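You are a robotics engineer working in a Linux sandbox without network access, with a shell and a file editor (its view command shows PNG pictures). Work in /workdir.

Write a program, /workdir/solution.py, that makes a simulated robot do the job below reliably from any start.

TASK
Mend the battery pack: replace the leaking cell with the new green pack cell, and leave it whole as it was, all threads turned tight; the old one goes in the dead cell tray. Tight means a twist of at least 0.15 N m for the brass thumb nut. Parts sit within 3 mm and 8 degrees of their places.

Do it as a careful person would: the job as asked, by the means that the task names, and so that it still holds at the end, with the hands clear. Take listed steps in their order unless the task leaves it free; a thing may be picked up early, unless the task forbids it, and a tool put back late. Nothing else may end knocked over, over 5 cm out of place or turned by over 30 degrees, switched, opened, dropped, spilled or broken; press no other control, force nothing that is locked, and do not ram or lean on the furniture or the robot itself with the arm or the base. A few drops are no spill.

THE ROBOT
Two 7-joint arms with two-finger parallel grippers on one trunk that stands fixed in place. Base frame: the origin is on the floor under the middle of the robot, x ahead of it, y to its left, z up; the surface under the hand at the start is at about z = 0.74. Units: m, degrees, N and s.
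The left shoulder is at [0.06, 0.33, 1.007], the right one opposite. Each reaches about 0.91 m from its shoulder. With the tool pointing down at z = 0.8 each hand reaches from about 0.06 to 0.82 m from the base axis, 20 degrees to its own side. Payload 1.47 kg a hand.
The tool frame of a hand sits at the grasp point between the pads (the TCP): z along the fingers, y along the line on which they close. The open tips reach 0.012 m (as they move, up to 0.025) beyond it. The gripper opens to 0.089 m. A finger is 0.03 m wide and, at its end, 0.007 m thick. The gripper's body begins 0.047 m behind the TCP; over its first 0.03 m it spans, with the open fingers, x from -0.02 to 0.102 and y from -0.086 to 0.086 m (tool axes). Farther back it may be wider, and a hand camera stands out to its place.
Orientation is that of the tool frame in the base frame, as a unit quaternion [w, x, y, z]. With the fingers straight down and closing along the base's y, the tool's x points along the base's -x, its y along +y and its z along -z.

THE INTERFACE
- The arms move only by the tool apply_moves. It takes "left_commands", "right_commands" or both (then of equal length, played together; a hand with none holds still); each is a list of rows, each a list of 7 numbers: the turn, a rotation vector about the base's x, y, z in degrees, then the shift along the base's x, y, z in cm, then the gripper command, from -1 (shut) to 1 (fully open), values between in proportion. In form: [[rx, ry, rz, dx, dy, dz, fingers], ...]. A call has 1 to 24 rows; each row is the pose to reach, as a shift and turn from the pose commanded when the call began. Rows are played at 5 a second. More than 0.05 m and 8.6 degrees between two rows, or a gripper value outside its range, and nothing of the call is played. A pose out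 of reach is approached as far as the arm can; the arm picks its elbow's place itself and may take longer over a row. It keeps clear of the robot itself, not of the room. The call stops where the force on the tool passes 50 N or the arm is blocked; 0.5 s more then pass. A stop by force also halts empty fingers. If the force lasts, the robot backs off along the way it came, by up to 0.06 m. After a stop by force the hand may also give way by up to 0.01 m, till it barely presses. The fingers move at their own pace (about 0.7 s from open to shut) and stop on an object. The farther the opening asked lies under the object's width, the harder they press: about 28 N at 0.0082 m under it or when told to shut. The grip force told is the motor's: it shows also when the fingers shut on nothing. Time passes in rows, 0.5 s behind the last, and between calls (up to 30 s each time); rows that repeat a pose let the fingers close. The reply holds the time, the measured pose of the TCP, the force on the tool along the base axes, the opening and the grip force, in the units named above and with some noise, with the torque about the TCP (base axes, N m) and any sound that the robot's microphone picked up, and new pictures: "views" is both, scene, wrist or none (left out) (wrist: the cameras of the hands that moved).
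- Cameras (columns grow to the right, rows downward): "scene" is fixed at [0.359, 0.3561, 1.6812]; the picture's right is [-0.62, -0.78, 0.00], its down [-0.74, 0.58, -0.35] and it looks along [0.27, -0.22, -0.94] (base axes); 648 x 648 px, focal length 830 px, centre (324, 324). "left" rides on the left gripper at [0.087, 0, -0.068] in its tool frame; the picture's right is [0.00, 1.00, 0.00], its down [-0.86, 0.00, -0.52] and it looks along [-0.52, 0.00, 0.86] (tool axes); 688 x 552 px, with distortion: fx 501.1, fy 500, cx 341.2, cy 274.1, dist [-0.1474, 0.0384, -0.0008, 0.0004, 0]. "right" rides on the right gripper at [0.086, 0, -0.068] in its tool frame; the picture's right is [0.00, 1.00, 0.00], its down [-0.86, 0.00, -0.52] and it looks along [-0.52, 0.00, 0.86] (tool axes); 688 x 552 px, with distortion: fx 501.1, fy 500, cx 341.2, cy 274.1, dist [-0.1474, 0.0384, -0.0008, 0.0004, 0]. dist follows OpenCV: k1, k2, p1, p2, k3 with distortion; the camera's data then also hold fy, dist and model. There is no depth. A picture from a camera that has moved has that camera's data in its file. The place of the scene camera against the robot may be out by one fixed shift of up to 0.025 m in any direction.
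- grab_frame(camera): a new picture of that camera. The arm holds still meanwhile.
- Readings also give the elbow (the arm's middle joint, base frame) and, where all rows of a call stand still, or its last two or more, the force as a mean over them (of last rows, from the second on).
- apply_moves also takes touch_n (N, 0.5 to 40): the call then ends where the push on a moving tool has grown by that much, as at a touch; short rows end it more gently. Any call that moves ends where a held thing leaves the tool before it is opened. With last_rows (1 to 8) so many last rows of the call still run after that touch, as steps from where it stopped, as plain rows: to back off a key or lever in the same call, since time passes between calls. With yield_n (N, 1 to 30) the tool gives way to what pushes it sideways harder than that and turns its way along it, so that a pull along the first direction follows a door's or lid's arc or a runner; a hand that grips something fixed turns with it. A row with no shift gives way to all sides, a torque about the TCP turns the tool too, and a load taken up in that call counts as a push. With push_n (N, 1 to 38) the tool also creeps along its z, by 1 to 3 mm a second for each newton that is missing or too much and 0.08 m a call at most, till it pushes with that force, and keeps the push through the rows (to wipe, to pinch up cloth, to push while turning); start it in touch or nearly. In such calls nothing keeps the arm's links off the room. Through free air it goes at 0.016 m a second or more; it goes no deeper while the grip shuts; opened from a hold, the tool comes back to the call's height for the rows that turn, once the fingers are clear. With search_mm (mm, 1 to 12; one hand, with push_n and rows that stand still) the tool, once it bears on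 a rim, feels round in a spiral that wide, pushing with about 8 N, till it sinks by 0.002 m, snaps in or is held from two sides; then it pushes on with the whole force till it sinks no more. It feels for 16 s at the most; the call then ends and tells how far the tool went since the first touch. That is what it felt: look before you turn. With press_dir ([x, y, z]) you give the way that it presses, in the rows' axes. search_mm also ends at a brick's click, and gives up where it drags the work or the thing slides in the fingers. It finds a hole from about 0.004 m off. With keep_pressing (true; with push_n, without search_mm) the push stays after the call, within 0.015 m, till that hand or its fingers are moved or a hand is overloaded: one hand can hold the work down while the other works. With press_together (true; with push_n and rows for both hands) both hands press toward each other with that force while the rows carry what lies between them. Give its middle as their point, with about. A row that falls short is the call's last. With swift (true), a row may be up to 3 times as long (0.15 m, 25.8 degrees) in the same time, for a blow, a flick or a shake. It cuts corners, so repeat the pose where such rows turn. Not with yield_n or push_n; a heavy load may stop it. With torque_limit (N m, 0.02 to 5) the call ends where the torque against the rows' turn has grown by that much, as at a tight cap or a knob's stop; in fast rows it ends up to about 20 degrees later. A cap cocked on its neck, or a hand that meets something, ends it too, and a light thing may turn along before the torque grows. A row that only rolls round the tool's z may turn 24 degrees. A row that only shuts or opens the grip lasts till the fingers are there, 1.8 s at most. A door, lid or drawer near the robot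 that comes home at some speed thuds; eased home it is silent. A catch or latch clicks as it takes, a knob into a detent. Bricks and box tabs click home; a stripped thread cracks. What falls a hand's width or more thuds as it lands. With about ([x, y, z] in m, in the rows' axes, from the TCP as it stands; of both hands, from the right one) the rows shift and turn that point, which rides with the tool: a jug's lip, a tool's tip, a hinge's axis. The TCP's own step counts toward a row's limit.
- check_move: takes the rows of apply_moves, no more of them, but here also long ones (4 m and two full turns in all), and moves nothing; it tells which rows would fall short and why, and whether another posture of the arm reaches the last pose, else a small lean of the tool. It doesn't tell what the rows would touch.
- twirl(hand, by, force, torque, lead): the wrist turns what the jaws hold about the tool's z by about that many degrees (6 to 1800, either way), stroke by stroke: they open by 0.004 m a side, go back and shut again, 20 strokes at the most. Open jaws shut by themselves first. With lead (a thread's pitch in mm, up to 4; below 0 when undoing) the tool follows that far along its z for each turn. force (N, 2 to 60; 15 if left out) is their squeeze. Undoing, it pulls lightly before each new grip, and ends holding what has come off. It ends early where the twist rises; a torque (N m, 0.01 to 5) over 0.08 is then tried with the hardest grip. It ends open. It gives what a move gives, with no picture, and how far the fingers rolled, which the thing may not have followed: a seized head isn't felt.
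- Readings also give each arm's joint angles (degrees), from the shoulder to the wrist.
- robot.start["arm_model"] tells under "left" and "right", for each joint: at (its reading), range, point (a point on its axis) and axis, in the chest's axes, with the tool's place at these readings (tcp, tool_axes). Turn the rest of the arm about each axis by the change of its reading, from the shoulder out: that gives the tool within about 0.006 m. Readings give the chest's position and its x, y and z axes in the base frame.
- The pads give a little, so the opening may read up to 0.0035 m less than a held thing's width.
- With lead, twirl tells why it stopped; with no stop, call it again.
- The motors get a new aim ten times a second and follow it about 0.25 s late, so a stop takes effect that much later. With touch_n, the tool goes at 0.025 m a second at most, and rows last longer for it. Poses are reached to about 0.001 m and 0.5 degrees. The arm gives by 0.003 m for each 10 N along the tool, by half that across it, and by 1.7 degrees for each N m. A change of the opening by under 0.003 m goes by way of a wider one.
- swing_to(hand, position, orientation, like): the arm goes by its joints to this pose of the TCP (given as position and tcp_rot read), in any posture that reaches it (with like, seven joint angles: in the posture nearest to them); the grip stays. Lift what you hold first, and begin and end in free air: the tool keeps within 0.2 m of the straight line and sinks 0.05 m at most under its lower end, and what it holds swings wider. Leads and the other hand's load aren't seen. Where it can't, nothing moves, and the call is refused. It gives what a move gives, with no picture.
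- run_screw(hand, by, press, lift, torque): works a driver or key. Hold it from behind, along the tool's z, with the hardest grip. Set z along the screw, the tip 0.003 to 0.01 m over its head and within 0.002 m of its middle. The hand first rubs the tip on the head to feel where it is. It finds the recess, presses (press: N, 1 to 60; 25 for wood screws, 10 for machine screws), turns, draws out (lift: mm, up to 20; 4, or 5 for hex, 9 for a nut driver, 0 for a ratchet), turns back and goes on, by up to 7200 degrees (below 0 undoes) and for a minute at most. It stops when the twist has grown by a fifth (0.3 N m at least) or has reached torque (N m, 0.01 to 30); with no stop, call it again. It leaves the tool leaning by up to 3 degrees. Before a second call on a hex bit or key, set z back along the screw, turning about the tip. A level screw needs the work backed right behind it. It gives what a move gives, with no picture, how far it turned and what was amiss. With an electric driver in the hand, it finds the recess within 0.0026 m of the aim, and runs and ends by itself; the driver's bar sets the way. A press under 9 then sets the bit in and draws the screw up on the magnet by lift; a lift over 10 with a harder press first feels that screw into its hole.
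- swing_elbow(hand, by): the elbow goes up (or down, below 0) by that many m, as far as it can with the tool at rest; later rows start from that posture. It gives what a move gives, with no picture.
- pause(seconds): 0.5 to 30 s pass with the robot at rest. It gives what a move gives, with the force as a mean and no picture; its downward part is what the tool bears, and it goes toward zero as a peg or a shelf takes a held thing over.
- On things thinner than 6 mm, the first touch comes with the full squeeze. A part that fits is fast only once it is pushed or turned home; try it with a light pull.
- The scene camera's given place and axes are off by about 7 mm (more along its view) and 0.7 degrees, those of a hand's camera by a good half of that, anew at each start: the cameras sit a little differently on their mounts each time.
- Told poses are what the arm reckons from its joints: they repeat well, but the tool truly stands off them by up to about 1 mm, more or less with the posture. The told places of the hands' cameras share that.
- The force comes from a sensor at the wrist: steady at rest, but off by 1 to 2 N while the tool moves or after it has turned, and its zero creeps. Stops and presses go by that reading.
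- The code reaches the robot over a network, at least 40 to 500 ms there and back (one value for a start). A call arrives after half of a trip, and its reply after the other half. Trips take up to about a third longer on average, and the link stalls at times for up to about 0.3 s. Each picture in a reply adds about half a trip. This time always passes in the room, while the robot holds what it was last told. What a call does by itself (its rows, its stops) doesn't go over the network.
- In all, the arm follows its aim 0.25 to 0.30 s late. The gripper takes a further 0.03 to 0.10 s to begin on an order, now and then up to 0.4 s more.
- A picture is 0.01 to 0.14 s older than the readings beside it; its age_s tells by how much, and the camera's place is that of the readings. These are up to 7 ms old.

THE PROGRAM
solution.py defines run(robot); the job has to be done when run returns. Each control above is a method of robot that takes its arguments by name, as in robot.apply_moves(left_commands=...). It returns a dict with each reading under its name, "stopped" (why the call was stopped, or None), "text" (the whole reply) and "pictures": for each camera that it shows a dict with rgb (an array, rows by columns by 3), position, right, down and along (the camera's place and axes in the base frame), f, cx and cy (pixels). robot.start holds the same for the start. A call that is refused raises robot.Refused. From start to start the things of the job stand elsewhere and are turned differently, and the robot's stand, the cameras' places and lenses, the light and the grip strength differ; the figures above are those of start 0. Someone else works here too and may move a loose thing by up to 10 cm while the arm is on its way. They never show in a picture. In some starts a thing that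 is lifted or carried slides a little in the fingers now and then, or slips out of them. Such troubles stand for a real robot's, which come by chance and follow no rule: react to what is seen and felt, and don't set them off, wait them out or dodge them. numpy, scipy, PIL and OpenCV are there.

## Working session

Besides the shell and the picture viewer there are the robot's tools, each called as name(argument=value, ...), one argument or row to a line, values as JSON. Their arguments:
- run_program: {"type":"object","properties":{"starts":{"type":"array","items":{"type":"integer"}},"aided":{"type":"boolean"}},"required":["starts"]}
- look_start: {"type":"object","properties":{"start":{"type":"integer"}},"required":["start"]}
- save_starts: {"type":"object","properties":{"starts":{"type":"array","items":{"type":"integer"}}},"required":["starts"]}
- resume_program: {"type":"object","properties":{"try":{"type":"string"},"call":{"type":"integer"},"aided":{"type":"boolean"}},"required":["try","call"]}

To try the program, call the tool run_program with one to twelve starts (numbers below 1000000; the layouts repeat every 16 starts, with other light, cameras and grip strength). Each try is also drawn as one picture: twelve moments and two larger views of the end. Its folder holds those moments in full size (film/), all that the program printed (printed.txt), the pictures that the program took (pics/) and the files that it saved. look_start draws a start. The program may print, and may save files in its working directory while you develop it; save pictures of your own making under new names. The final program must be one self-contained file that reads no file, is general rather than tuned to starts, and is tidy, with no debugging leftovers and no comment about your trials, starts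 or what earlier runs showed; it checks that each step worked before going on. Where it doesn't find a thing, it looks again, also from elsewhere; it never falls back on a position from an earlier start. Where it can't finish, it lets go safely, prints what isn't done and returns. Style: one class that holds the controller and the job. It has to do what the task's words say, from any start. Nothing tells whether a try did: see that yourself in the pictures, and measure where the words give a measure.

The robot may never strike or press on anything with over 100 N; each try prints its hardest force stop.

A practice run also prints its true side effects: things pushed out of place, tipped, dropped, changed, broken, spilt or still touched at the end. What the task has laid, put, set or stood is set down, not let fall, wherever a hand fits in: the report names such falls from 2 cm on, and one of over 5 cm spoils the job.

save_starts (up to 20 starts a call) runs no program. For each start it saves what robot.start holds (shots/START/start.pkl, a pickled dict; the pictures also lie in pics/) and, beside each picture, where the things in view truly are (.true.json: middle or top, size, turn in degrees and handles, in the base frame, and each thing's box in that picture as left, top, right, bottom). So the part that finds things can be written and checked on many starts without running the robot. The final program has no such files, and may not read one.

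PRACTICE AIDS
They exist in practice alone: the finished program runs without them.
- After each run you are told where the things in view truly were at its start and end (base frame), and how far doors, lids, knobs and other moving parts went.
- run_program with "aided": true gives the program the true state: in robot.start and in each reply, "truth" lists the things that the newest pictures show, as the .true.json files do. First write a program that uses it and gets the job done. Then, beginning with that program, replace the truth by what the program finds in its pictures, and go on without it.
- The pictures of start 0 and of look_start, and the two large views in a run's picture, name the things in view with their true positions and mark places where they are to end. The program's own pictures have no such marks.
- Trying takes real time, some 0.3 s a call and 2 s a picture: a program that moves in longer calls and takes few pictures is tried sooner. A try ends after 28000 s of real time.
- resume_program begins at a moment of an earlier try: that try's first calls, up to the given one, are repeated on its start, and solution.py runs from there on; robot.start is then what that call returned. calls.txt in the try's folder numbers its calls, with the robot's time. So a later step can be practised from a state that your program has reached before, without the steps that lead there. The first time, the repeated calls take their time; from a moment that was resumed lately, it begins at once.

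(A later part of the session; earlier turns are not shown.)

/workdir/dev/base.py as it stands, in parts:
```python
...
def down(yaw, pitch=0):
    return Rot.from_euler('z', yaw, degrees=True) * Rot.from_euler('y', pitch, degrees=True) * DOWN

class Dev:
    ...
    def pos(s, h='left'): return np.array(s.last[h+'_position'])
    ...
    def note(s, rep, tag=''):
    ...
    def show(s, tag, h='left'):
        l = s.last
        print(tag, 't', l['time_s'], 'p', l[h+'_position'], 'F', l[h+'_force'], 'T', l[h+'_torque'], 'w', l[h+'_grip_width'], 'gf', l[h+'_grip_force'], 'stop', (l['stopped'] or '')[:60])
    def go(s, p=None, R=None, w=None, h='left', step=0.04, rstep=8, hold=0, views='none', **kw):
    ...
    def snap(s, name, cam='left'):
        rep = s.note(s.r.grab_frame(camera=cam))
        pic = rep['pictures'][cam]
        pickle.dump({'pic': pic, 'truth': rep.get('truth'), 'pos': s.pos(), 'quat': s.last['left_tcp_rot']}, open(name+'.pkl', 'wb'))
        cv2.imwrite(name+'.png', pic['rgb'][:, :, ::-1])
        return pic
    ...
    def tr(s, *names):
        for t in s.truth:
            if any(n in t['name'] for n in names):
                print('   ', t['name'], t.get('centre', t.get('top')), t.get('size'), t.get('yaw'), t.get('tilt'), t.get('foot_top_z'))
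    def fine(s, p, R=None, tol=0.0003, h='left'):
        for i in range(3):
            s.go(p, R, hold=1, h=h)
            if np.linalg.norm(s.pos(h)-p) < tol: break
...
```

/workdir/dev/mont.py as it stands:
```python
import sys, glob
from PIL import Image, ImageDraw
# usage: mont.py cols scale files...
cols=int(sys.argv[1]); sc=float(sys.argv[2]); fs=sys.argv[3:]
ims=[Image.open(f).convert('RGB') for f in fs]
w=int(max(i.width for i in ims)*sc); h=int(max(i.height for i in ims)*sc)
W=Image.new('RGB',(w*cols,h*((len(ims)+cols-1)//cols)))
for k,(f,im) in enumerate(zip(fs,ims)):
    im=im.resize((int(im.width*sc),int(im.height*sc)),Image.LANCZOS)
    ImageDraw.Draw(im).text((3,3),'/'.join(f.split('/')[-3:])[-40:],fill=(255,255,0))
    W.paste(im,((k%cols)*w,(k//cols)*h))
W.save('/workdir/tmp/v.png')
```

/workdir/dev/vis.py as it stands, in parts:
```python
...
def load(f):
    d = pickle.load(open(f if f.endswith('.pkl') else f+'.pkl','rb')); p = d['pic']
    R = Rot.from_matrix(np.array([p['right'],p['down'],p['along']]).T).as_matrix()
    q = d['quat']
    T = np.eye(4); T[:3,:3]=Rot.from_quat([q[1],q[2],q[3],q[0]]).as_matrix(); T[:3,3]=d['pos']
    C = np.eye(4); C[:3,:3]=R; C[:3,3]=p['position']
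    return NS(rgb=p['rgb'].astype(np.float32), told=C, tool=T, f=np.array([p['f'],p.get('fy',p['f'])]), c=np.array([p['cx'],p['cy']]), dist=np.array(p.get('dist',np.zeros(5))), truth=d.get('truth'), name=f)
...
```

View /workdir/start0/pics/000_scene.png

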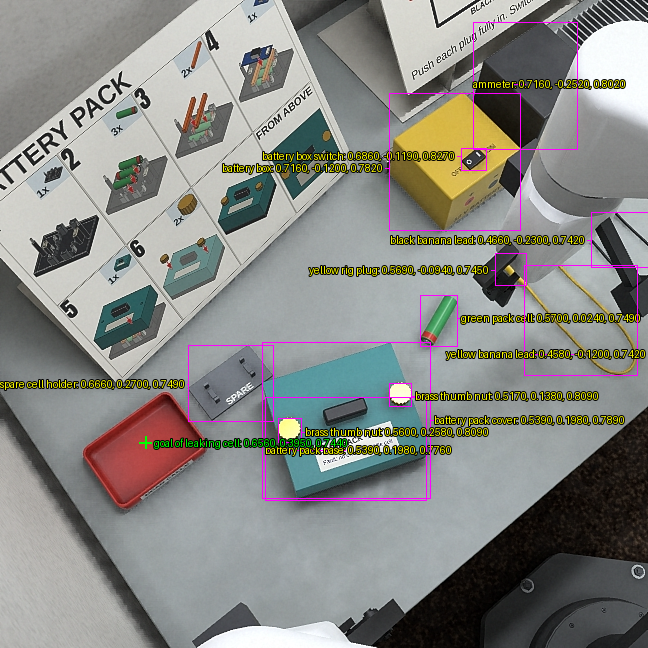

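```bash
cd /workdir; ls runs/007_start0 runs/010_start0 runs/011_start0 runs/012_start0 runs/013_start1 | tr '\n' ' '; python dev/mont.py 3 0.75 runs/007_start0/in0.png runs/010_start0/b0.png runs/010_start0/nb0.png runs/010_start0/r0.png runs/011_start0/nc0.png runs/012_start0/ne0.png; cat solution.py; cat dev/geo2.py
```

```text
runs/007_start0: calls.txt cover.pkl cover.png cover1.pkl cover1.png cover2.pkl cover2.png film film.png in0.pkl in0.png in1.pkl in1.png in2.pkl in2.png n.pkl n.png pics printed.txt solution.py  runs/010_start0: b0.pkl b0.png b1.pkl b1.png b2.pkl b2.png bar0.pkl bar0.png bar1.pkl bar1.png calls.txt film film.png nb0.pkl nb0.png nb1.pkl nb1.png nb2.pkl nb2.png pics printed.txt r0.pkl r0.png s0.pkl s0.png s1.pkl s1.png solution.py  runs/011_start0: bar1dn.pkl bar1dn.png bar1up.pkl bar1up.png bar2a.pkl bar2a.png bar2b.pkl bar2b.png bar2dn.pkl bar2dn.png bar2up.pkl bar2up.png calls.txt cell_a.pkl cell_a.png cell_b.pkl cell_b.png film film.png nc0.pkl nc0.png nc1.pkl nc1.png nc2.pkl nc2.png nc3.pkl nc3.png pics printed.txt solution.py  runs/012_start0: calls.txt cell_a.pkl cell_a.png cell_b.pkl cell_b.png cell_dn.pkl cell_dn.png cell_up.pkl cell_up.png film film.png ne0.pkl ne0.png ne1.pkl ne1.png ne2.pkl ne2.png ne3.pkl ne3.png pics printed.txt r0.pkl r0.png solution.py  runs/013_start1: cal0.pkl cal0.png cal1.pkl cal1.png cal2.pkl cal2.png calls.txt film film.png pics printed.txt sc.pkl sc.png solution.py sv0.pkl sv0.png sv1.pkl sv1.png sv2.pkl sv2.png sv3.pkl sv3.png import numpy as np, cv2, pickle, os, json
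from scipy.spatial.transform import Rotation as Rot

def quat_to_rot(q):
    return Rot.from_quat([q[1], q[2], q[3], q[0]])
def rot_to_quat(r):
    x,y,z,w = r.as_quat(); return [float(w),float(x),float(y),float(z)]
DOWN = Rot.from_quat([0, 1, 0, 0])
def down(yaw, pitch=0):
    return Rot.from_euler('z', yaw, degrees=True) * Rot.from_euler('y', pitch, degrees=True) * DOWN

class Dev:
    def __init__(s, robot):
        s.r = robot; s.last = robot.start
        s.grip = {h: (s.last[h+'_grip_width'] if s.last[h+'_grip_force']<5 else 0) for h in ('left','right')}
        s.n = 0
        s.truth = robot.start.get('truth')
    def pos(s, h='left'): return np.array(s.last[h+'_position'])
    def rot(s, h='left'): return quat_to_rot(s.last[h+'_tcp_rot'])
    def note(s, rep, tag=''):
        s.n += 1
        snd = [l for l in rep['text'].split('\n') if 'heard' in l]
        if snd: print('SOUND', snd, [k for k in rep if 'hear' in k])
        if s.n > 200: raise RuntimeError('too many calls')
        if rep.get('stopped') and 'as much as was asked' not in rep['stopped']: print('STOP', rep['stopped'])
        if 'left_position' in rep or 'right_position' in rep:
            s.last = {**s.last, **rep}
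        if rep.get('truth'): s.truth = rep['truth']
        return rep
    def show(s, tag, h='left'):
        l = s.last
        print(tag, 't', l['time_s'], 'p', l[h+'_position'], 'F', l[h+'_force'], 'T', l[h+'_torque'], 'w', l[h+'_grip_width'], 'gf', l[h+'_grip_force'], 'stop', (l['stopped'] or '')[:60])
    def go(s, p=None, R=None, w=None, h='left', step=0.04, rstep=8, hold=0, views='none', **kw):
        p0, R0 = s.pos(h), s.rot(h)
        p = p0 if p is None else np.array(p, float)
        R = R0 if R is None else R
        if w is not None: s.grip[h] = w
        g = float(np.clip(s.grip[h]/0.0888*2-1, -1, 1))
        rv = (R*R0.inv()).as_rotvec(degrees=True); d = p-p0
        n = max(1, int(np.ceil(max(np.linalg.norm(d)/step, np.linalg.norm(rv)/rstep))))
        if n+hold > 24:
            f = 20/n
            rep = s.go(p0+d*f, Rot.from_rotvec(rv*f, degrees=True)*R0, None, h, step, rstep, **kw)
            if rep['stopped']: return rep
            return s.go(p, R, None, h, step, rstep, hold, views, **kw)
        rows = [[*(rv*k/n), *(d*100*k/n), g] for k in range(1, n+1)]
        rows += [rows[-1]]*hold
        rows = [[float(v) for v in r] for r in rows]
        return s.note(s.r.apply_moves(**{h+'_commands': rows}, views=views, **kw))
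    def snap(s, name, cam='left'):
        rep = s.note(s.r.grab_frame(camera=cam))
        pic = rep['pictures'][cam]
        pickle.dump({'pic': pic, 'truth': rep.get('truth'), 'pos': s.pos(), 'quat': s.last['left_tcp_rot']}, open(name+'.pkl', 'wb'))
        cv2.imwrite(name+'.png', pic['rgb'][:, :, ::-1])
        return pic
    def thing(s, name):
        T = s.truth['things'] if isinstance(s.truth, dict) else s.truth
        return [t for t in T if t['name'] == name]
    def brief(s, rep, h='left'):
        skip = ('right_', 'chest', 'left_elbow', 'left_joint', 'left joints')
        print(' | '.join(l for l in rep['text'].split('\n') if not l.startswith(skip)))
    def tr(s, *names):
        for t in s.truth:
            if any(n in t['name'] for n in names):
                print('   ', t['name'], t.get('centre', t.get('top')), t.get('size'), t.get('yaw'), t.get('tilt'), t.get('foot_top_z'))
    def fine(s, p, R=None, tol=0.0003, h='left'):
        for i in range(3):
            s.go(p, R, hold=1, h=h)
            if np.linalg.norm(s.pos(h)-p) < tol: break
    def g(s, w): return float(np.clip(w/0.0888*2-1, -1, 1))
    def roll(s, deg, dz=0, w=None, pre=0, post=None, npost=0, per=23.5, **kw):
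        if w is not None: s.grip['left'] = w
        g = s.g(s.grip['left'])
        n = int(np.ceil(abs(deg)/per))
        rows = [[0,0,0,0,0,0,g]]*pre+[[0,0,deg*k/n,0,0,dz*100*k/n,g] for k in range(1,n+1)]
        if post is not None:
            s.grip['left'] = post
            rows += [rows[-1][:6]+[s.g(post)]]*npost
        return s.note(s.r.apply_moves(left_commands=[[float(v) for v in r] for r in rows], **kw))
    def yaw(s):
        x = s.rot().apply([-1,0,0]); return np.degrees(np.arctan2(x[1],x[0]))
    def mf(s, tag=''):
        s.note(s.r.pause(seconds=0.5)); print('  mean', tag, s.last['left_mean force'], s.pos())
    def looks(s, name, c, yaws, z=0.86):
        for k,y in enumerate(yaws):
            s.go([c[0],c[1],z], down(y), hold=1)
            s.snap(f'{name}{k}')
    def check(s, poses, h='left', w=0):
        p0, R0 = s.pos(h), s.rot(h)
        rows = [[*map(float,(R*R0.inv()).as_rotvec(degrees=True)), *map(float,(np.array(p)-p0)*100), s.g(w)] for p,R in poses]
        return s.r.check_move(**{h+'_commands': rows})

def lean(az, th, side=1):
    a, t = np.radians(az), np.radians(th)
    z = -np.array([np.cos(a)*np.sin(t), np.sin(a)*np.sin(t), np.cos(t)])
    x = side*np.array([-np.sin(a), np.cos(a), 0])
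    return Rot.from_matrix(np.c_[x, np.cross(z, x), z])

def press(d, tip, az=-120, th=40, f=20):
    R = lean(az, th, -1); zt = R.apply([0,0,1]); p = tip-zt*0.025
    d.go(p-zt*0.05+[0,0,0.06], R, h='right', w=0)
    d.go(p+[0,0,0.012], R, h='right', hold=1)
    d.go(p+[0,0,-0.008], R, h='right', step=0.001, touch_n=3); d.show('rtouch','right')
    rep = d.note(d.r.apply_moves(right_commands=[[0,0,0,0,0,0,-1]]*6, push_n=f, press_dir=[0,0,-1], keep_pressing=True)); d.show('rpress','right')
    return R
def pull(d, tag, dz=0.014, lim=25):
    p = d.pos()
    for k in range(int(dz/0.001)):
        g = d.g(d.grip['left'])
        rep = d.note(d.r.apply_moves(left_commands=[[0,0,0,0,0,0.1,g]]))
        print(tag, k, rep['left_position'], rep['left_force'], rep['left_torque'], rep['right_position'], rep['right_force'], [l for l in rep['text'].split('\n') if 'sound' in l or 'hear' in l])
        if abs(rep['left_force'][2])>lim: return False
    return abs(rep['left_force'][2])<2.5
def pull(d, tag, dz=0.008, lim=25, sign=1):
    for k in range(int(dz/0.001)):
        g = d.g(d.grip['left'])
        rep = d.note(d.r.apply_moves(left_commands=[[0,0,0,0,0,0.1*sign,g]]))
        snd = [l for l in rep['text'].split('\n') if 'hear' in l]
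        print(tag, k, rep['left_position'], rep['left_force'], snd)
        if abs(rep['left_force'][2])>lim: return False
        if snd and sign>0: return True
    return abs(rep['left_force'][2])<2.5
def unpress(d):
    d.go(d.pos('right')+[0,0,0.03], h='right', step=0.01)
    d.go(d.pos('right')+[-0.03,-0.1,0.08], h='right')
    d.go([0.40,-0.2,0.95], h='right')
def setdown(d, q, R, z0, w):
    d.go(list(q)+[0.86], R); d.go(list(q)+[z0])
    d.go(list(q)+[z0-0.02], step=0.0015, touch_n=2); d.show('set')
    d.go(w=w, hold=1)
    d.go(list(q)+[0.85])

def run(robot):
    d = Dev(robot)
    truth0 = robot.start['truth']
    d.go([0.33,-0.36,1.08], h='right')
    y0 = min(d.pos()[1], 0.38)
    for i,(x,y) in enumerate([(0.44,y0),(0.62,0.30),(0.62,0.06),(0.44,0.06)]):
        d.go([x,y,1.08], down(0,18), hold=1); d.snap(f'sv{i}')
        print(d.pos(), d.last['left_joint angles'], d.last['left_elbow'])
    d.snap('sc','scene')
    b = d.thing('battery pack cover')[0]; c=b['centre']
    for i,y in enumerate([0,-90,-180]):
        p = np.array([c[0],c[1],0.92])+down(y).apply([0.01,0,0])
        d.go(p, down(y), hold=1); d.snap(f'cal{i}')
        print(d.pos(), d.last['left_joint angles'], d.last['left_elbow'])
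    p = d.pos()
    try:
        rep = robot.apply_moves(left_commands=[[0,0,20*k,0,0,1.0*k,1] for k in range(1,6)])
        print('fast ok', rep['time_s']-d.last['time_s'])
    except robot.Refused as e: print('refused', e)
import sys; sys.path.insert(0,'/workdir/dev')
from geo1 import *
A2=A+[load(R+'010_start0/b0')]
E2=[load(R+'007_start0/cover1')]
C2=[C[i] for i in (1,2,3,4,5,6,7)]
def camv(v,p):
    k=v.name.split('/')[-1]
    return pose([getattr(p,k+'x'),getattr(p,k+'y'),getattr(p,k+'z')])@cam(v,p)
def scene(p):
    out=[]
    for vs,M in ((A2+B,flat(p.x0,p.y0,0.74,p.a0)),(C2,flat(p.x1,p.y1,0.74,p.a1))):
        for v in vs:
            c=camv(v,p); add=lambda V,f: out.append((v,c,app(M,V),f))
            add(box(-.077,.077,-.064,.064,0.0,.016),'dark')
            if not any(v is a for a in A2):
                add(box(p.sx-p.shx,p.sx+p.shx,-p.sa,p.sa,p.sz,p.sz),'light')
                add(box(-p.sx-p.shx,-p.sx+p.shx,-p.sb,p.sb,p.sz,p.sz),'light')
            if any(v is a for a in C2):
                for s in (1,-1): add(rodx(p.c0,p.c1,s*p.cy,p.cz,p.cr),'green')
            else:
                for s in (1,-1): add(box(s*p.bx-.005,s*p.bx+.005,-p.bl,p.bl,p.bz,p.bz+.01),'orange')
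            if any(v is a for a in A2):
                add(box(-p.px,p.px,-p.py,p.py,p.pz-.0016,p.pz),'blue')
                add(box(-p.kx,p.kx,-p.ky,p.ky,p.kz,p.kz),'light')
                add(box(p.w0,p.w1,-p.wy,p.wy,p.wz,p.wz),'light')
    return out
if __name__=='__main__':
    p0=dict(mx=0,my=0,mz=0,ra=0,rb=0,rc=0,x0=.535,y0=.194,a0=-104.8,x1=.535,y1=.195,a1=-104,
      sx=.043,shx=.004,sa=.013,sb=.010,sz=.041,c0=-.0325,c1=.023,cy=.033,cz=.021,cr=.009,bx=.019,bl=.0565,bz=.031,px=.049,py=.022,pz=.044,kx=.014,ky=.011,kz=.057,w0=.035,w1=.045,wy=.011,wz=.048)
    sig=dict(mx=.004,my=.004,mz=.004,ra=.01,rb=.01,rc=.01,x0=.003,y0=.003,a0=.02,x1=.003,y1=.003,a1=2)
    for v in A2+B+C2:
        for a in 'xyz': p0[v.name.split('/')[-1]+a]=0
    p,r=fit(scene,p0,sig,(20,12,8))
    for v in A2+B+C2:
        for a in 'xyz': sig[v.name.split('/')[-1]+a]=0.0002
    for k in 'sx shx sa sb sz c0 c1 cy cz cr bx bl bz px py pz kx ky kz w0 w1 wy wz'.split(): sig[k]=.002
    p,r=fit(scene,vars(p),sig,(10,6,4,3)); print({k:round(float(v),4) for k,v in vars(p).items()})
    pickle.dump(vars(p),open('/workdir/tmp/geo2.pkl','wb'))
    S=scene(p)
    cv2.imwrite('/workdir/tmp/v.png',np.hstack([draw([s for s in S if s[0] is v],None,2,(130,50,530,450)) for v in (A2[0],C2[2])])[:,:,::-1])
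```

View /workdir/tmp/v.png

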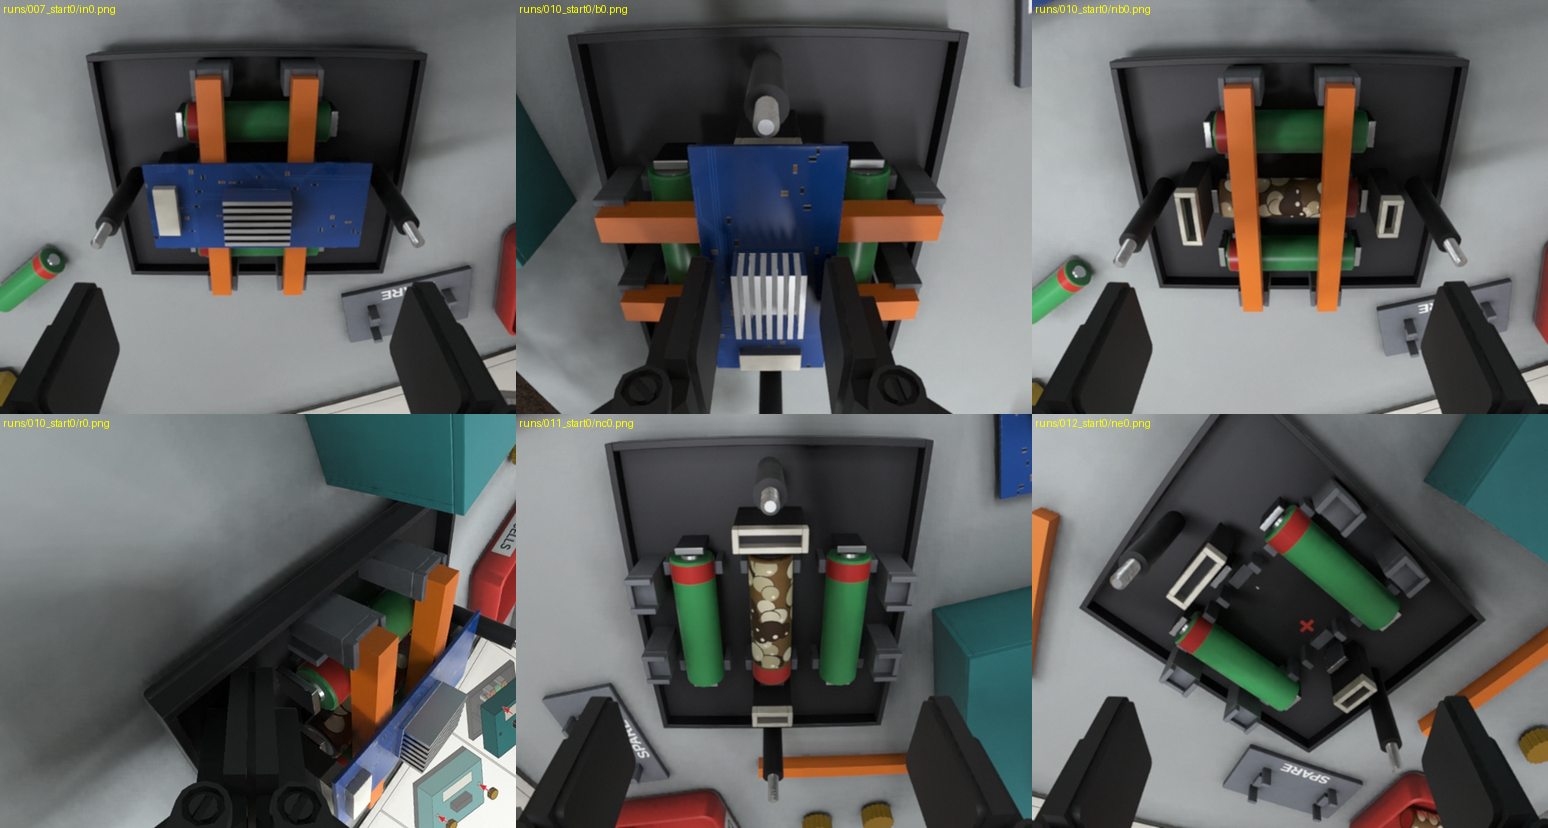

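```bash
cd /workdir; tail -5 runs/012_start0/calls.txt | cut -c1-250; sed -n '/^def run/,$p' runs/012_start0/solution.py; tail -20 runs/012_start0/printed.txt | cut -c1-250; cat dev/geo1.py; python - <<'E'
import pickle
print({k:round(float(v),4) for k,v in pickle.load(open('/workdir/tmp/geo2.pkl','rb')).items()})
d=pickle.load(open('/workdir/runs/012_start0/ne3.pkl','rb'))
for t in d['truth']: print(t)
E
```

```text
267 548.8 s grab_frame
268 550.9 s apply_moves
269 551.0 s grab_frame
270 554.2 s apply_moves
271 554.3 s grab_frame
def run(robot):
    d = Dev(robot)
    c = np.array([0.535,0.195,0]); Y=-104.3
    P = lambda x,y,z: c+Rot.from_euler('z',Y,degrees=True).apply([x,y,z])
    d.go(P(0,0,0.85), down(Y), w=0.0225)
    press(d, P(0.050,-0.034,0.752), az=-115, th=35, f=30)
    d.fine(P(0,0,0.800)); d.snap('cell_a'); d.snap('r0','right')
    d.go(P(0,0,0.777), step=0.001, touch_n=2); d.show('cell touch')
    d.fine(P(0,0,max(0.780,d.pos()[2]+0.001))); d.snap('cell_b')
    d.go(w=0, hold=1); d.show('grip')
    if not pull(d,'cell',0.012): return
    d.go(d.pos()+[0,0,0.06], step=0.01); d.snap('cell_up'); d.mf()
    unpress(d)
    setdown(d, [0.656,0.395], down(-90), 0.785, 0.028); d.snap('cell_dn'); d.tr('cell','base')
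    d.go(w=0.0888)
    d.go([c[0],c[1],0.87])
    d.looks('ne', c, [Y-180,Y-90,Y+90,Y], 0.83); d.tr('cell','base')
set t 537.1 p [0.6556, 0.3953, 0.7752] F [-0.1, 0.1, -0.1] T [-0.01, -0.03, 0.01] w 0.0184 gf 27.5 stop stopped in row 9 (left hand): the force on the tool changed 
    battery pack base [0.535, 0.195, 0.776] [0.154, 0.128, 0.072] -104.0 0 [0.74, 0.812]
    green pack cell [0.503, 0.203, 0.761] [0.065, 0.018, 0.018] -104.0 0 [0.752, 0.77]
    green pack cell [0.57, 0.024, 0.749] [0.065, 0.018, 0.018] -68.0 0 [0.74, 0.758]
    green pack cell [0.567, 0.187, 0.761] [0.065, 0.018, 0.018] -104.0 0 [0.752, 0.771]
    cell clamp bar [0.52, 0.33, 0.745] [0.01, 0.113, 0.01] -104.0 0 [0.74, 0.75]
    leaking cell [0.654, 0.395, 0.753] [0.065, 0.018, 0.018] -90.0 14 [0.742, 0.764]
    dead cell tray [0.656, 0.395, 0.744] [0.112, 0.078] 90.0 None None
    dead cell tray [0.656, 0.395, 0.752] [0.12, 0.085, 0.025] -90.0 0 [0.74, 0.765]
    spare cell holder [0.666, 0.27, 0.749] [0.09, 0.05, 0.019] -90.0 0 [0.74, 0.759]
    battery pack base [0.535, 0.195, 0.776] [0.154, 0.128, 0.072] -104.0 0 [0.74, 0.812]
    green pack cell [0.503, 0.203, 0.761] [0.065, 0.018, 0.018] -104.0 0 [0.752, 0.77]
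    green pack cell [0.57, 0.024, 0.749] [0.065, 0.018, 0.018] -68.0 0 [0.74, 0.758]
    green pack cell [0.567, 0.187, 0.761] [0.065, 0.018, 0.018] -104.0 0 [0.752, 0.771]
    cell clamp bar [0.52, 0.33, 0.745] [0.01, 0.113, 0.01] -104.0 0 [0.74, 0.75]
    cell clamp bar [0.601, 0.075, 0.745] [0.01, 0.113, 0.01] -90.0 0 [0.74, 0.75]
    leaking cell [0.654, 0.395, 0.753] [0.065, 0.018, 0.018] -90.0 14 [0.742, 0.764]
    dead cell tray [0.656, 0.395, 0.744] [0.112, 0.078] 90.0 None None
    spare cell holder [0.666, 0.27, 0.749] [0.09, 0.05, 0.019] -90.0 0 [0.74, 0.759]
    dead cell tray [0.656, 0.395, 0.752] [0.12, 0.085, 0.025] -90.0 0 [0.74, 0.765]
import sys; sys.path.insert(0,'/workdir/dev')
from vis import *
R='/workdir/runs/'
A=[load(R+'007_start0/'+n) for n in ('in0','in1','in2')]
B=[load(R+'010_start0/'+n) for n in ('nb0','nb1','nb2')]
C=[load(R+'011_start0/'+n) for n in ('nc0','nc1','nc2','nc3')]+[load(R+'012_start0/'+n) for n in ('ne0','ne1','ne2','ne3')]
D=[load(R+'002_start0/a5')]
E=[load(R+'007_start0/cover')]
def cam(v,p): return v.told@pose([p.mx,p.my,p.mz],[p.ra,p.rb,p.rc])
def scene(p):
    out=[]
    for vs,M in ((A+B,flat(p.x0,p.y0,0.74,p.a0)),(C,flat(p.x1,p.y1,0.74,p.a1))):
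        for v in vs:
            out.append((v,cam(v,p),app(M,box(-p.hx,p.hx,-p.hy,p.hy,0.0,p.rim)),'dark'))
    for v in E: out.append((v,cam(v,p),app(flat(p.x0,p.y0,0.74,p.a0),box(-.077,.077,-.064,.064,0.016,0.062)),'teal'))
    for v in D: out.append((v,cam(v,p),app(flat(p.x2,p.y2,0.74,p.a2),box(-.077,.077,-.064,.064,0.016,0.062)),'teal'))
    return out
if __name__=='__main__':
    p0=dict(mx=0,my=0,mz=0,ra=0,rb=0,rc=0,x0=.535,y0=.194,a0=-105,x1=.535,y1=.195,a1=-104.3,x2=.539,y2=.198,a2=-110,hx=.077,hy=.064,rim=0.016)
    sig=dict(mx=.004,my=.004,mz=.004,ra=.01,rb=.01,rc=.01,x0=.003,y0=.003,a0=2,x1=.003,y1=.003,a1=2,x2=.003,y2=.003,a2=2)
    p,r=fit(scene,p0,sig,(20,14,8,4,3)); print({k:round(float(v),5) for k,v in vars(p).items()}); print([np.median(abs(x)).round(2) for x in r])
    p,r=fit(scene,vars(p),dict(sig,hx=.002,hy=.002,rim=.003),(3,3)); print({k:round(float(v),5) for k,v in vars(p).items()}); print([np.median(abs(x)).round(2) for x in r])
    pickle.dump(vars(p),open('/workdir/tmp/geo1.pkl','wb'))
    S=scene(p)
    cv2.imwrite('/workdir/tmp/v.png',np.hstack([draw([S[8]],None,1),draw([S[-1]],None,1)])[:,:,::-1])
{'mx': 0.0002, 'my': -0.0015, 'mz': -0.0016, 'ra': 0.0036, 'rb': 0.0038, 'rc': -0.0007, 'x0': 0.5359, 'y0': 0.1952, 'a0': -104.8197, 'x1': 0.5358, 'y1': 0.196, 'a1': -103.9394, 'sx': 0.0443, 'shx': 0.0045, 'sa': 0.0137, 'sb': 0.0096, 'sz': 0.0411, 'c0': -0.0323, 'c1': 0.0226, 'cy': 0.0332, 'cz': 0.0212, 'cr': 0.0092, 'bx': 0.0192, 'bl': 0.0566, 'bz': 0.0306, 'px': 0.0491, 'py': 0.022, 'pz': 0.044, 'kx': 0.0142, 'ky': 0.0112, 'kz': 0.0567, 'w0': 0.0354, 'w1': 0.0454, 'wy': 0.0121, 'wz': 0.0476, 'in0x': 0.0, 'in0y': -0.0002, 'in0z': 0.0001, 'in1x': -0.0, 'in1y': 0.0, 'in1z': -0.0003, 'in2x': -0.0001, 'in2y': 0.0002, 'in2z': 0.0001, 'b0x': 0.0001, 'b0y':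 0.0002, 'b0z': 0.0002, 'nb0x': -0.0, 'nb0y': -0.0, 'nb0z': -0.0, 'nb1x': 0.0001, 'nb1y': -0.0002, 'nb1z': -0.0, 'nb2x': -0.0002, 'nb2y': -0.0, 'nb2z': 0.0002, 'nc1x': 0.0001, 'nc1y': 0.0001, 'nc1z': 0.0002, 'nc2x': 0.0002, 'nc2y': 0.0001, 'nc2z': 0.0001, 'nc3x': 0.0003, 'nc3y': 0.0002, 'nc3z': -0.0, 'ne0x': -0.0003, 'ne0y': -0.0, 'ne0z': -0.0009, 'ne1x': -0.0002, 'ne1y': 0.0, 'ne1z': -0.0009, 'ne2x': -0.0001, 'ne2y': -0.0003, 'ne2z': -0.0004, 'ne3x': -0.0, 'ne3y': -0.0003, 'ne3z': -0.0009}
{'name': 'battery pack base', 'centre': [0.535, 0.195, 0.776], 'size': [0.154, 0.128, 0.072], 'yaw': -104.0, 'tilt': 0, 'foot_top_z': [0.74, 0.812]}
{'name': 'battery pack cover', 'centre': [0.39, 0.299, 0.773], 'size': [0.154, 0.128, 0.066], 'yaw': -90.0, 'tilt': 0, 'foot_top_z': [0.74, 0.806]}
{'name': 'green pack cell', 'centre': [0.503, 0.203, 0.761], 'size': [0.065, 0.018, 0.018], 'yaw': -104.0, 'tilt': 0, 'foot_top_z': [0.752, 0.77]}
{'name': 'green pack cell', 'centre': [0.57, 0.024, 0.749], 'size': [0.065, 0.018, 0.018], 'yaw': -68.0, 'tilt': 0, 'foot_top_z': [0.74, 0.758]}
{'name': 'green pack cell', 'centre': [0.567, 0.187, 0.761], 'size': [0.065, 0.018, 0.018], 'yaw': -104.0, 'tilt': 0, 'foot_top_z': [0.752, 0.771]}
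{'name': 'cell clamp bar', 'centre': [0.52, 0.33, 0.745], 'size': [0.01, 0.113, 0.01], 'yaw': -104.0, 'tilt': 0, 'foot_top_z': [0.74, 0.75]}
{'name': 'cell clamp bar', 'centre': [0.601, 0.075, 0.745], 'size': [0.01, 0.113, 0.01], 'yaw': -90.0, 'tilt': 0, 'foot_top_z': [0.74, 0.75]}
{'name': 'protection board', 'centre': [0.4, 0.12, 0.75], 'size': [0.098, 0.044, 0.02], 'yaw': -90.0, 'tilt': 0, 'foot_top_z': [0.74, 0.761]}
{'name': 'brass thumb nut', 'centre': [0.502, 0.4, 0.747], 'size': [0.024, 0.024, 0.015], 'yaw': -104.0, 'tilt': 0, 'foot_top_z': [0.74, 0.755]}
{'name': 'brass thumb nut', 'centre': [0.55, 0.399, 0.747], 'size': [0.024, 0.024, 0.015], 'yaw': -100.0, 'tilt': 0, 'foot_top_z': [0.74, 0.755]}
{'name': 'leaking cell', 'centre': [0.654, 0.395, 0.753], 'size': [0.065, 0.018, 0.018], 'yaw': -90.0, 'tilt': 14, 'foot_top_z': [0.742, 0.764]}
{'name': 'dead cell tray', 'top': [0.656, 0.395, 0.744], 'size': [0.112, 0.078], 'yaw': 90.0}
{'name': 'spare cell holder', 'centre': [0.666, 0.27, 0.749], 'size': [0.09, 0.05, 0.019], 'yaw': -90.0, 'tilt': 0, 'foot_top_z': [0.74, 0.759]}
{'name': 'black banana lead', 'centre': [0.466, -0.23, 0.742], 'corners': [[0.404, -0.21, 0.742], [0.403, -0.252, 0.742], [0.552, -0.256, 0.745], [0.552, -0.204, 0.745]], 'top_z': 0.745}
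{'name': 'yellow banana lead', 'centre': [0.458, -0.12, 0.742], 'corners': [[0.391, -0.1, 0.742], [0.39, -0.135, 0.742], [0.544, -0.146, 0.745], [0.544, -0.094, 0.745]], 'top_z': 0.745}
{'name': 'dead cell tray', 'centre': [0.656, 0.395, 0.752], 'size': [0.12, 0.085, 0.025], 'yaw': -90.0, 'tilt': 0, 'foot_top_z': [0.74, 0.765]}
```

```bash
cd /workdir; cat dev/base.py > solution.py; cat >> solution.py <<'E'

def push(d, tag, zend, lim=20):
    for k in range(25):
        g = d.g(d.grip['left'])
        rep = d.note(d.r.apply_moves(left_commands=[[0,0,0,0,0,-0.1,g]]))
        print(tag, k, rep['left_position'], rep['left_force'], rep.get('heard'))
        if abs(rep['left_force'][2])>lim or d.pos()[2]<zend: return
def run(robot):
    d = Dev(robot); d.grip['left']=0.0888
    c = np.array([0.5356,0.1958,0]); Y=-104.0
    P = lambda x,y,z: c+Rot.from_euler('z',Y,degrees=True).apply([x,y,z])
    d.go(P(0,0,0.87), down(Y), w=0.04)
    d.go([0.57,0.024,0.87], down(-68)); d.fine([0.57,0.024,0.82]); d.snap('new_a')
    d.fine([0.57,0.024,0.7715]); d.go(w=0,hold=1); d.show('grip'); d.snap('new_b')
    d.go([0.57,0.024,0.86]); d.go(P(0,0,0.86), down(Y)); d.fine(P(0,0,0.83)); d.snap('new_c'); d.tr('cell')
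    d.fine(P(0,0,0.802)); d.snap('new_d'); d.tr('green')
    push(d,'cell',0.775); d.snap('new_e'); d.tr('green','base')
    d.go(d.pos()+[0,0,0.003], w=0.0225, hold=1); d.show('open')
    d.go(P(0,0,0.85)); d.snap('new_f'); d.tr('green','base')
    # bar 1
    d.go([0.52,0.33,0.87], down(Y-90), w=0.03); d.fine([0.52,0.33,0.82]); d.snap('bar_a')
    d.fine([0.52,0.33,0.768]); d.go(w=0,hold=1); d.show('grip'); d.snap('bar_b')
    d.go([0.52,0.33,0.86]); d.go(P(-0.019,0,0.86)); d.fine(P(-0.019,0,0.83)); d.snap('bar_c')
    d.fine(P(-0.019,0,0.815)); d.snap('bar_d'); d.tr('bar')
    push(d,'bar',0.79); d.snap('bar_e'); d.tr('bar','base')
    d.go(d.pos()+[0,0,0.003], w=0.017, hold=1); d.show('open')
    d.go(P(-0.019,0,0.86)); d.snap('bar_f'); d.tr('bar','base')
    # bar 2
    d.go([0.601,0.075,0.87], down(-180), w=0.03); d.fine([0.601,0.075,0.82]); d.snap('bar2_a')
    d.fine([0.601,0.075,0.768]); d.go(w=0,hold=1); d.show('grip')
    d.go([0.601,0.075,0.86]); d.go(P(0.019,0,0.86), down(Y-90)); d.fine(P(0.019,0,0.83)); d.snap('bar2_c')
    d.fine(P(0.019,0,0.815)); d.tr('bar')
    push(d,'bar',0.79); d.snap('bar2_e'); d.tr('bar','base')
    d.go(d.pos()+[0,0,0.003], w=0.017, hold=1); d.show('open')
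    d.go(P(0.019,0,0.86)); d.snap('bar2_f'); d.tr('bar','base','board')
E
```

```text
(no output)
```

resume_program(
  try="012_start0",
  call=271,
  aided=true,
)

```text
start 0: the program ran to its end; ended at 676 s after 145 calls; force stops 1, the hardest at 50 N; side effects: none; picture: runs/014_start0/film.png
truly, at the start (base frame, m): battery pack base middle [0.539, 0.198, 0.776], turned -110.0 degrees; battery pack cover middle [0.539, 0.198, 0.789], turned -110.0 degrees; green pack cell middle [0.57, 0.024, 0.749], turned -68.0 degrees; brass thumb nut middle [0.56, 0.258, 0.809], turned -110.0 degrees; brass thumb nut middle [0.517, 0.138, 0.809], turned -110.0 degrees; dead cell tray top [0.656, 0.395, 0.744], turned 90.0 degrees; battery box switch middle [0.686, -0.119, 0.827], turned to -12.0 degrees (shut -12.0, open 12.0); yellow rig plug middle [0.569, -0.094, 0.745], turned 90.0 degrees; yellow banana lead middle [0.458, -0.12, 0.742]; yellow rig plug middle [0.569, -0.146, 0.745], turned 90.0 degrees; battery box middle [0.716, -0.12, 0.782], turned -90.0 degrees; black rig plug middle [0.577, -0.204, 0.745], turned 90.0 degrees; black banana lead middle [0.466, -0.23, 0.742]; black rig plug middle [0.577, -0.256, 0.745], turned 90.0 degrees; ammeter middle [0.716, -0.252, 0.802], turned -90.0 degrees; spare cell holder middle [0.666, 0.27, 0.749], turned -90.0 degrees
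truly, at the end (base frame, m): battery pack base middle [0.535, 0.193, 0.776], turned -104.0 degrees; battery pack cover middle [0.39, 0.299, 0.773], turned -90.0 degrees; green pack cell middle [0.503, 0.201, 0.761], turned -104.0 degrees; green pack cell middle [0.507, -0.014, 0.749], turned -24.0 degrees; green pack cell middle [0.567, 0.185, 0.761], turned -104.0 degrees; cell clamp bar middle [0.539, 0.211, 0.776], turned -104.0 degrees; cell clamp bar middle [0.53, 0.174, 0.776], turned -104.0 degrees; protection board middle [0.4, 0.12, 0.75], turned -90.0 degrees; brass thumb nut middle [0.502, 0.4, 0.747], turned -104.0 degrees; brass thumb nut middle [0.55, 0.399, 0.747], turned -100.0 degrees; leaking cell middle [0.654, 0.395, 0.753], turned -90.0 degrees; dead cell tray top [0.656, 0.395, 0.744], turned 90.0 degrees; spare cell holder middle [0.666, 0.27, 0.749], turned -90.0 degrees; black banana lead middle [0.466, -0.23, 0.742]; yellow banana lead middle [0.458, -0.12, 0.742]; black rig plug middle [0.577, -0.204, 0.745], turned 90.0 degrees
truly, parts that move: battery box switch turns from -12 (shut) to 12 (open) degrees: -12 at the start, -12 to -12 on the way, -12 at the end
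812]
    cell clamp bar [0.54, 0.216, 0.776] [0.01, 0.113, 0.01] -104.0 0 [0.771, 0.781]
    cell clamp bar [0.601, 0.075, 0.745] [0.01, 0.113, 0.01] -90.0 0 [0.74, 0.75]
grip t 645.9 p [0.6002, 0.0752, 0.7682] F [0.4, 0.9, 0.5] T [-0.12, 0.01, -0.02] w 0.01 gf 27.9 stop 
    cell clamp bar [0.54, 0.216, 0.776] [0.01, 0.113, 0.01] -104.0 0 [0.771, 0.781]
    cell clamp bar [0.531, 0.176, 0.792] [0.01, 0.113, 0.01] -104.0 0 [0.787, 0.798]
bar 0 [0.5309, 0.1771, 0.8142] [0.2, 0.7, 0.3] None
bar 1 [0.5308, 0.1771, 0.8133] [0.4, 0.7, 0.2] None
bar 2 [0.5308, 0.1772, 0.8122] [0.1, 0.8, 0.3] None
bar 3 [0.5309, 0.1773, 0.8112] [0.3, 0.9, 0.5] None
bar 4 [0.5309, 0.1773, 0.8101] [0.1, 0.7, 0.4] None
bar 5 [0.5308, 0.1774, 0.8089] [0.3, 0.9, 0.2] None
bar 6 [0.5308, 0.1776, 0.8079] [0.3, 1.0, 0.3] None
bar 7 [0.5309, 0.1772, 0.807] [0.3, 1.0, 0.0] None
bar 8 [0.5309, 0.1774, 0.8058] [0.5, 1.2, 0.1] None
bar 9 [0.5311, 0.1774, 0.8046] [0.3, 1.3, 0.0] None
bar 10 [0.5308, 0.1776, 0.8035] [0.4, 1.0, 0.1] None
bar 11 [0.5309, 0.1777, 0.8036] [0.4, 1.1, 0.3] None
bar 12 [0.531, 0.1776, 0.8029] [0.0, 1.4, 1.1] None
bar 13 [0.5312, 0.1779, 0.8024] [0.5, 2.1, 3.5] None
bar 14 [0.5312, 0.1778, 0.8023] [0.6, 2.4, 3.5] None
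bar 15 [0.531, 0.1788, 0.8014] [0.4, 3.7, 4.7] None
bar 16 [0.5312, 0.179, 0.8011] [-0.9, 3.7, 5.8] None
SOUND ['heard: snap'] ['heard']
bar 17 [0.5309, 0.1793, 0.7991] [-1.2, 4.1, 4.2] snap
bar 18 [0.5309, 0.1793, 0.7991] [-1.8, 3.7, 6.8] None
bar 19 [0.5309, 0.1793, 0.7991] [-2.2, 3.8, 8.5] None
bar 20 [0.5309, 0.1793, 0.7991] [-2.7, 3.7, 10.5] None
bar 21 [0.5309, 0.1793, 0.7991] [-3.5, 3.8, 11.9] None
bar 22 [0.5309, 0.1793, 0.7991] [-4.1, 3.8, 13.7] None
bar 23 [0.5309, 0.1793, 0.7991] [-4.8, 3.7, 15.3] None
bar 24 [0.5309, 0.1793, 0.7991] [-5.3, 3.9, 17.3] None
    battery pack base [0.536, 0.197, 0.776] [0.154, 0.128, 0.072] -104.0 0 [0.74, 0.812]
    cell clamp bar [0.54, 0.215, 0.776] [0.01, 0.113, 0.01] -104.0 0 [0.771, 0.781]
    cell clamp bar [0.531, 0.178, 0.776] [0.01, 0.113, 0.01] -104.0 0 [0.771, 0.781]
open t 675.2 p [0.5307, 0.1775, 0.7932] F [0.4, 1.0, 0.3] T [-0.13, 0.02, -0.01] w 0.0168 gf 0.1 stop 
    battery pack base [0.535, 0.193, 0.776] [0.154, 0.128, 0.072] -104.0 0 [0.74, 0.812]
    cell clamp bar [0.539, 0.211, 0.776] [0.01, 0.113, 0.01] -104.0 0 [0.771, 0.781]
    cell clamp bar [0.53, 0.174, 0.776] [0.01, 0.113, 0.01] -104.0 0 [0.771, 0.781]
    protection board [0.4, 0.12, 0.75] [0.098, 0.044, 0.02] -90.0 0 [0.74, 0.761]
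```

```bash
cd /workdir; cut -c1-170 runs/014_start0/printed.txt | head -90; python dev/mont.py 4 0.55 runs/014_start0/{new_a,new_b,new_c,new_e,bar_b,bar_c,bar_e,bar2_f}.png
```

```text
STOP stopped in row 3 (left hand): the force on the tool passed its limit at 50 N (the readings are from after the stop); the commanded pose is now the measured one
grip t 565.4 p [0.57, 0.024, 0.7719] F [0.1, 0.4, -0.1] T [-0.08, 0.03, 0.01] w 0.0 gf 20.5 stop 
    green pack cell [0.503, 0.203, 0.761] [0.065, 0.018, 0.018] -104.0 0 [0.752, 0.77]
    green pack cell [0.507, -0.014, 0.749] [0.065, 0.018, 0.018] -24.0 158 [0.737, 0.761]
    green pack cell [0.567, 0.187, 0.761] [0.065, 0.018, 0.018] -104.0 0 [0.752, 0.771]
    cell clamp bar [0.52, 0.33, 0.745] [0.01, 0.113, 0.01] -104.0 0 [0.74, 0.75]
    cell clamp bar [0.601, 0.075, 0.745] [0.01, 0.113, 0.01] -90.0 0 [0.74, 0.75]
    leaking cell [0.654, 0.395, 0.753] [0.065, 0.018, 0.018] -90.0 14 [0.742, 0.764]
    dead cell tray [0.656, 0.395, 0.744] [0.112, 0.078] 90.0 None None
    spare cell holder [0.666, 0.27, 0.749] [0.09, 0.05, 0.019] -90.0 0 [0.74, 0.759]
    dead cell tray [0.656, 0.395, 0.752] [0.12, 0.085, 0.025] -90.0 0 [0.74, 0.765]
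    green pack cell [0.503, 0.203, 0.761] [0.065, 0.018, 0.018] -104.0 0 [0.752, 0.77]
    green pack cell [0.507, -0.014, 0.749] [0.065, 0.018, 0.018] -24.0 158 [0.737, 0.761]
    green pack cell [0.567, 0.187, 0.761] [0.065, 0.018, 0.018] -104.0 0 [0.752, 0.771]
cell 0 [0.5359, 0.1958, 0.8008] [-0.3, 0.5, 0.2] None
cell 1 [0.5359, 0.1958, 0.7997] [0.0, 0.3, 0.4] None
cell 2 [0.5358, 0.1958, 0.7986] [0.1, 0.7, 0.2] None
cell 3 [0.5358, 0.1959, 0.7986] [0.1, 0.8, 0.5] None
cell 4 [0.536, 0.1958, 0.7965] [-0.3, 0.7, 0.2] None
cell 5 [0.5361, 0.1958, 0.7963] [0.0, 0.3, 0.2] None
cell 6 [0.5359, 0.196, 0.7958] [0.0, 0.6, 0.2] None
cell 7 [0.5359, 0.1958, 0.7944] [-0.1, 0.7, 0.2] None
cell 8 [0.5358, 0.1958, 0.7934] [0.0, 0.8, 0.4] None
cell 9 [0.5357, 0.196, 0.7924] [0.0, 0.6, 0.2] None
cell 10 [0.5358, 0.1961, 0.7916] [-0.1, 0.5, 0.3] None
cell 11 [0.5358, 0.1961, 0.7904] [0.0, 0.6, 0.3] None
cell 12 [0.5357, 0.1963, 0.7892] [-0.1, 0.4, 0.3] None
cell 13 [0.5357, 0.196, 0.7884] [0.2, 0.6, 0.2] None
cell 14 [0.5354, 0.1955, 0.7866] [0.0, 0.2, 0.3] None
cell 15 [0.5357, 0.1952, 0.7856] [0.0, 0.6, 0.3] None
cell 16 [0.5354, 0.1955, 0.7847] [0.1, 0.4, 0.5] None
cell 17 [0.5355, 0.1956, 0.7835] [0.0, 0.6, 0.4] None
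cell 18 [0.5355, 0.1955, 0.7827] [0.2, 0.5, 0.3] None
cell 19 [0.5355, 0.1956, 0.7827] [0.1, 0.4, 0.3] None
cell 20 [0.5356, 0.1959, 0.7816] [0.0, 0.7, 0.4] None
cell 21 [0.5356, 0.1958, 0.7801] [0.1, 0.3, 0.4] None
cell 22 [0.5356, 0.1956, 0.7791] [0.2, 0.4, 0.5] None
cell 23 [0.5356, 0.1956, 0.7779] [0.2, 0.8, 0.2] None
cell 24 [0.5357, 0.1958, 0.7771] [0.3, 0.6, 0.2] None
    battery pack base [0.535, 0.195, 0.776] [0.154, 0.128, 0.072] -104.0 0 [0.74, 0.812]
    green pack cell [0.503, 0.203, 0.761] [0.065, 0.018, 0.018] -104.0 0 [0.752, 0.77]
    green pack cell [0.507, -0.014, 0.749] [0.065, 0.018, 0.018] -24.0 158 [0.737, 0.761]
    green pack cell [0.567, 0.187, 0.761] [0.065, 0.018, 0.018] -104.0 0 [0.752, 0.771]
open t 595.3 p [0.5356, 0.196, 0.7791] F [0.0, 1.0, -1.9] T [-0.12, 0.04, 0.0] w 0.0224 gf 0.0 stop 
    battery pack base [0.535, 0.195, 0.776] [0.154, 0.128, 0.072] -104.0 0 [0.74, 0.812]
    green pack cell [0.503, 0.203, 0.761] [0.065, 0.018, 0.018] -104.0 5 [0.751, 0.771]
    green pack cell [0.507, -0.014, 0.749] [0.065, 0.018, 0.018] -24.0 158 [0.737, 0.761]
    green pack cell [0.567, 0.187, 0.761] [0.065, 0.018, 0.018] -104.0 5 [0.751, 0.771]
grip t 607.0 p [0.5203, 0.3305, 0.7678] F [0.3, 0.7, 0.3] T [-0.08, 0.0, -0.02] w 0.01 gf 28.1 stop 
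    cell clamp bar [0.54, 0.214, 0.793] [0.01, 0.113, 0.01] -104.0 0 [0.787, 0.798]
    cell clamp bar [0.601, 0.075, 0.745] [0.01, 0.113, 0.01] -90.0 0 [0.74, 0.75]
bar 0 [0.5404, 0.2143, 0.8139] [0.2, 0.7, 0.0] None
bar 1 [0.5405, 0.2145, 0.8128] [0.6, 0.6, 0.3] None
bar 2 [0.5403, 0.2146, 0.8118] [0.1, 0.6, 0.5] None
bar 3 [0.5399, 0.2137, 0.8108] [0.2, 0.9, 0.3] None
bar 4 [0.5398, 0.2138, 0.8097] [0.2, 1.0, 0.4] None
bar 5 [0.5398, 0.2139, 0.8097] [0.3, 1.0, 0.4] None
bar 6 [0.5397, 0.214, 0.8088] [0.1, 1.0, 0.6] None
bar 7 [0.5398, 0.2141, 0.8075] [0.2, 0.8, 0.5] None
bar 8 [0.5394, 0.2141, 0.8065] [0.2, 0.9, 0.6] None
bar 9 [0.5396, 0.2142, 0.8055] [0.3, 0.9, 0.5] None
bar 10 [0.5394, 0.2141, 0.8043] [0.5, 1.1, 0.5] None
bar 11 [0.5395, 0.2144, 0.8031] [0.4, 0.8, 0.4] None
bar 12 [0.5396, 0.2144, 0.802] [0.2, 0.8, 0.6] None
bar 13 [0.5399, 0.2143, 0.8008] [0.1, 0.9, 0.5] None
bar 14 [0.5399, 0.2141, 0.7998] [0.3, 0.7, 0.4] None
bar 15 [0.54, 0.2142, 0.7994] [0.5, 0.7, 1.5] None
bar 16 [0.5401, 0.2142, 0.7993] [0.4, 0.6, 2.4] None
SOUND ['heard: snap'] ['heard']
bar 17 [0.5399, 0.2142, 0.7982] [-0.5, 0.8, 3.5] snap
bar 18 [0.5399, 0.2142, 0.7982] [-0.6, 1.0, 5.1] None
bar 19 [0.5399, 0.2142, 0.7982] [-1.4, 1.0, 6.8] None
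bar 20 [0.5399, 0.2142, 0.7982] [-2.1, 1.0, 8.5] None
bar 21 [0.5399, 0.2142, 0.7982] [-2.9, 0.8, 10.2] None
bar 22 [0.5399, 0.2142, 0.7982] [-3.5, 0.8, 12.0] None
bar 23 [0.5399, 0.2142, 0.7982] [-4.3, 0.9, 13.7] None
bar 24 [0.5399, 0.2142, 0.7982] [-4.9, 0.8, 15.5] None
    battery pack base [0.535, 0.195, 0.776] [0.154, 0.128, 0.072] -104.0 0 [0.74, 0.812]
    cell clamp bar [0.54, 0.213, 0.776] [0.01, 0.113, 0.01] -104.0 0 [0.771, 0.781]
    cell clamp bar [0.601, 0.075, 0.745] [0.01, 0.113, 0.01] -90.0 0 [0.74, 0.75]
open t 635.5 p [0.5399, 0.2144, 0.7934] F [0.5, 0.6, 0.7] T [-0.07, 0.04, -0.03] w 0.0168 gf 0.0 stop 
    battery pack base [0.536, 0.197, 0.776] [0.154, 0.128, 0.072] -104.0 0 [0.74, 0.812]
    cell clamp bar [0.54, 0.216, 0.776] [0.01, 0.113, 0.01] -104.0 0 [0.771, 0.781]
    cell clamp bar [0.601, 0.075, 0.745] [0.01, 0.113, 0.01] -90.0 0 [0.74, 0.75]
grip t 645.9 p [0.6002, 0.0752, 0.7682] F [0.4, 0.9, 0.5] T [-0.12, 0.01, -0.02] w 0.01 gf 27.9 stop 
    cell clamp bar [0.54, 0.216, 0.776] [0.01, 0.113, 0.01] -104.0 0 [0.771, 0.781]
    cell clamp bar [0.531, 0.176, 0.792] [0.01, 0.113, 0.01] -104.0 0 [0.787, 0.798]
bar 0 [0.5309, 0.1771, 0.8142] [0.2, 0.7, 0.3] None
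bar 1 [0.5308, 0.1771, 0.8133] [0.4, 0.7, 0.2] None
bar 2 [0.5308, 0.1772, 0.8122] [0.1, 0.8, 0.3] None
```

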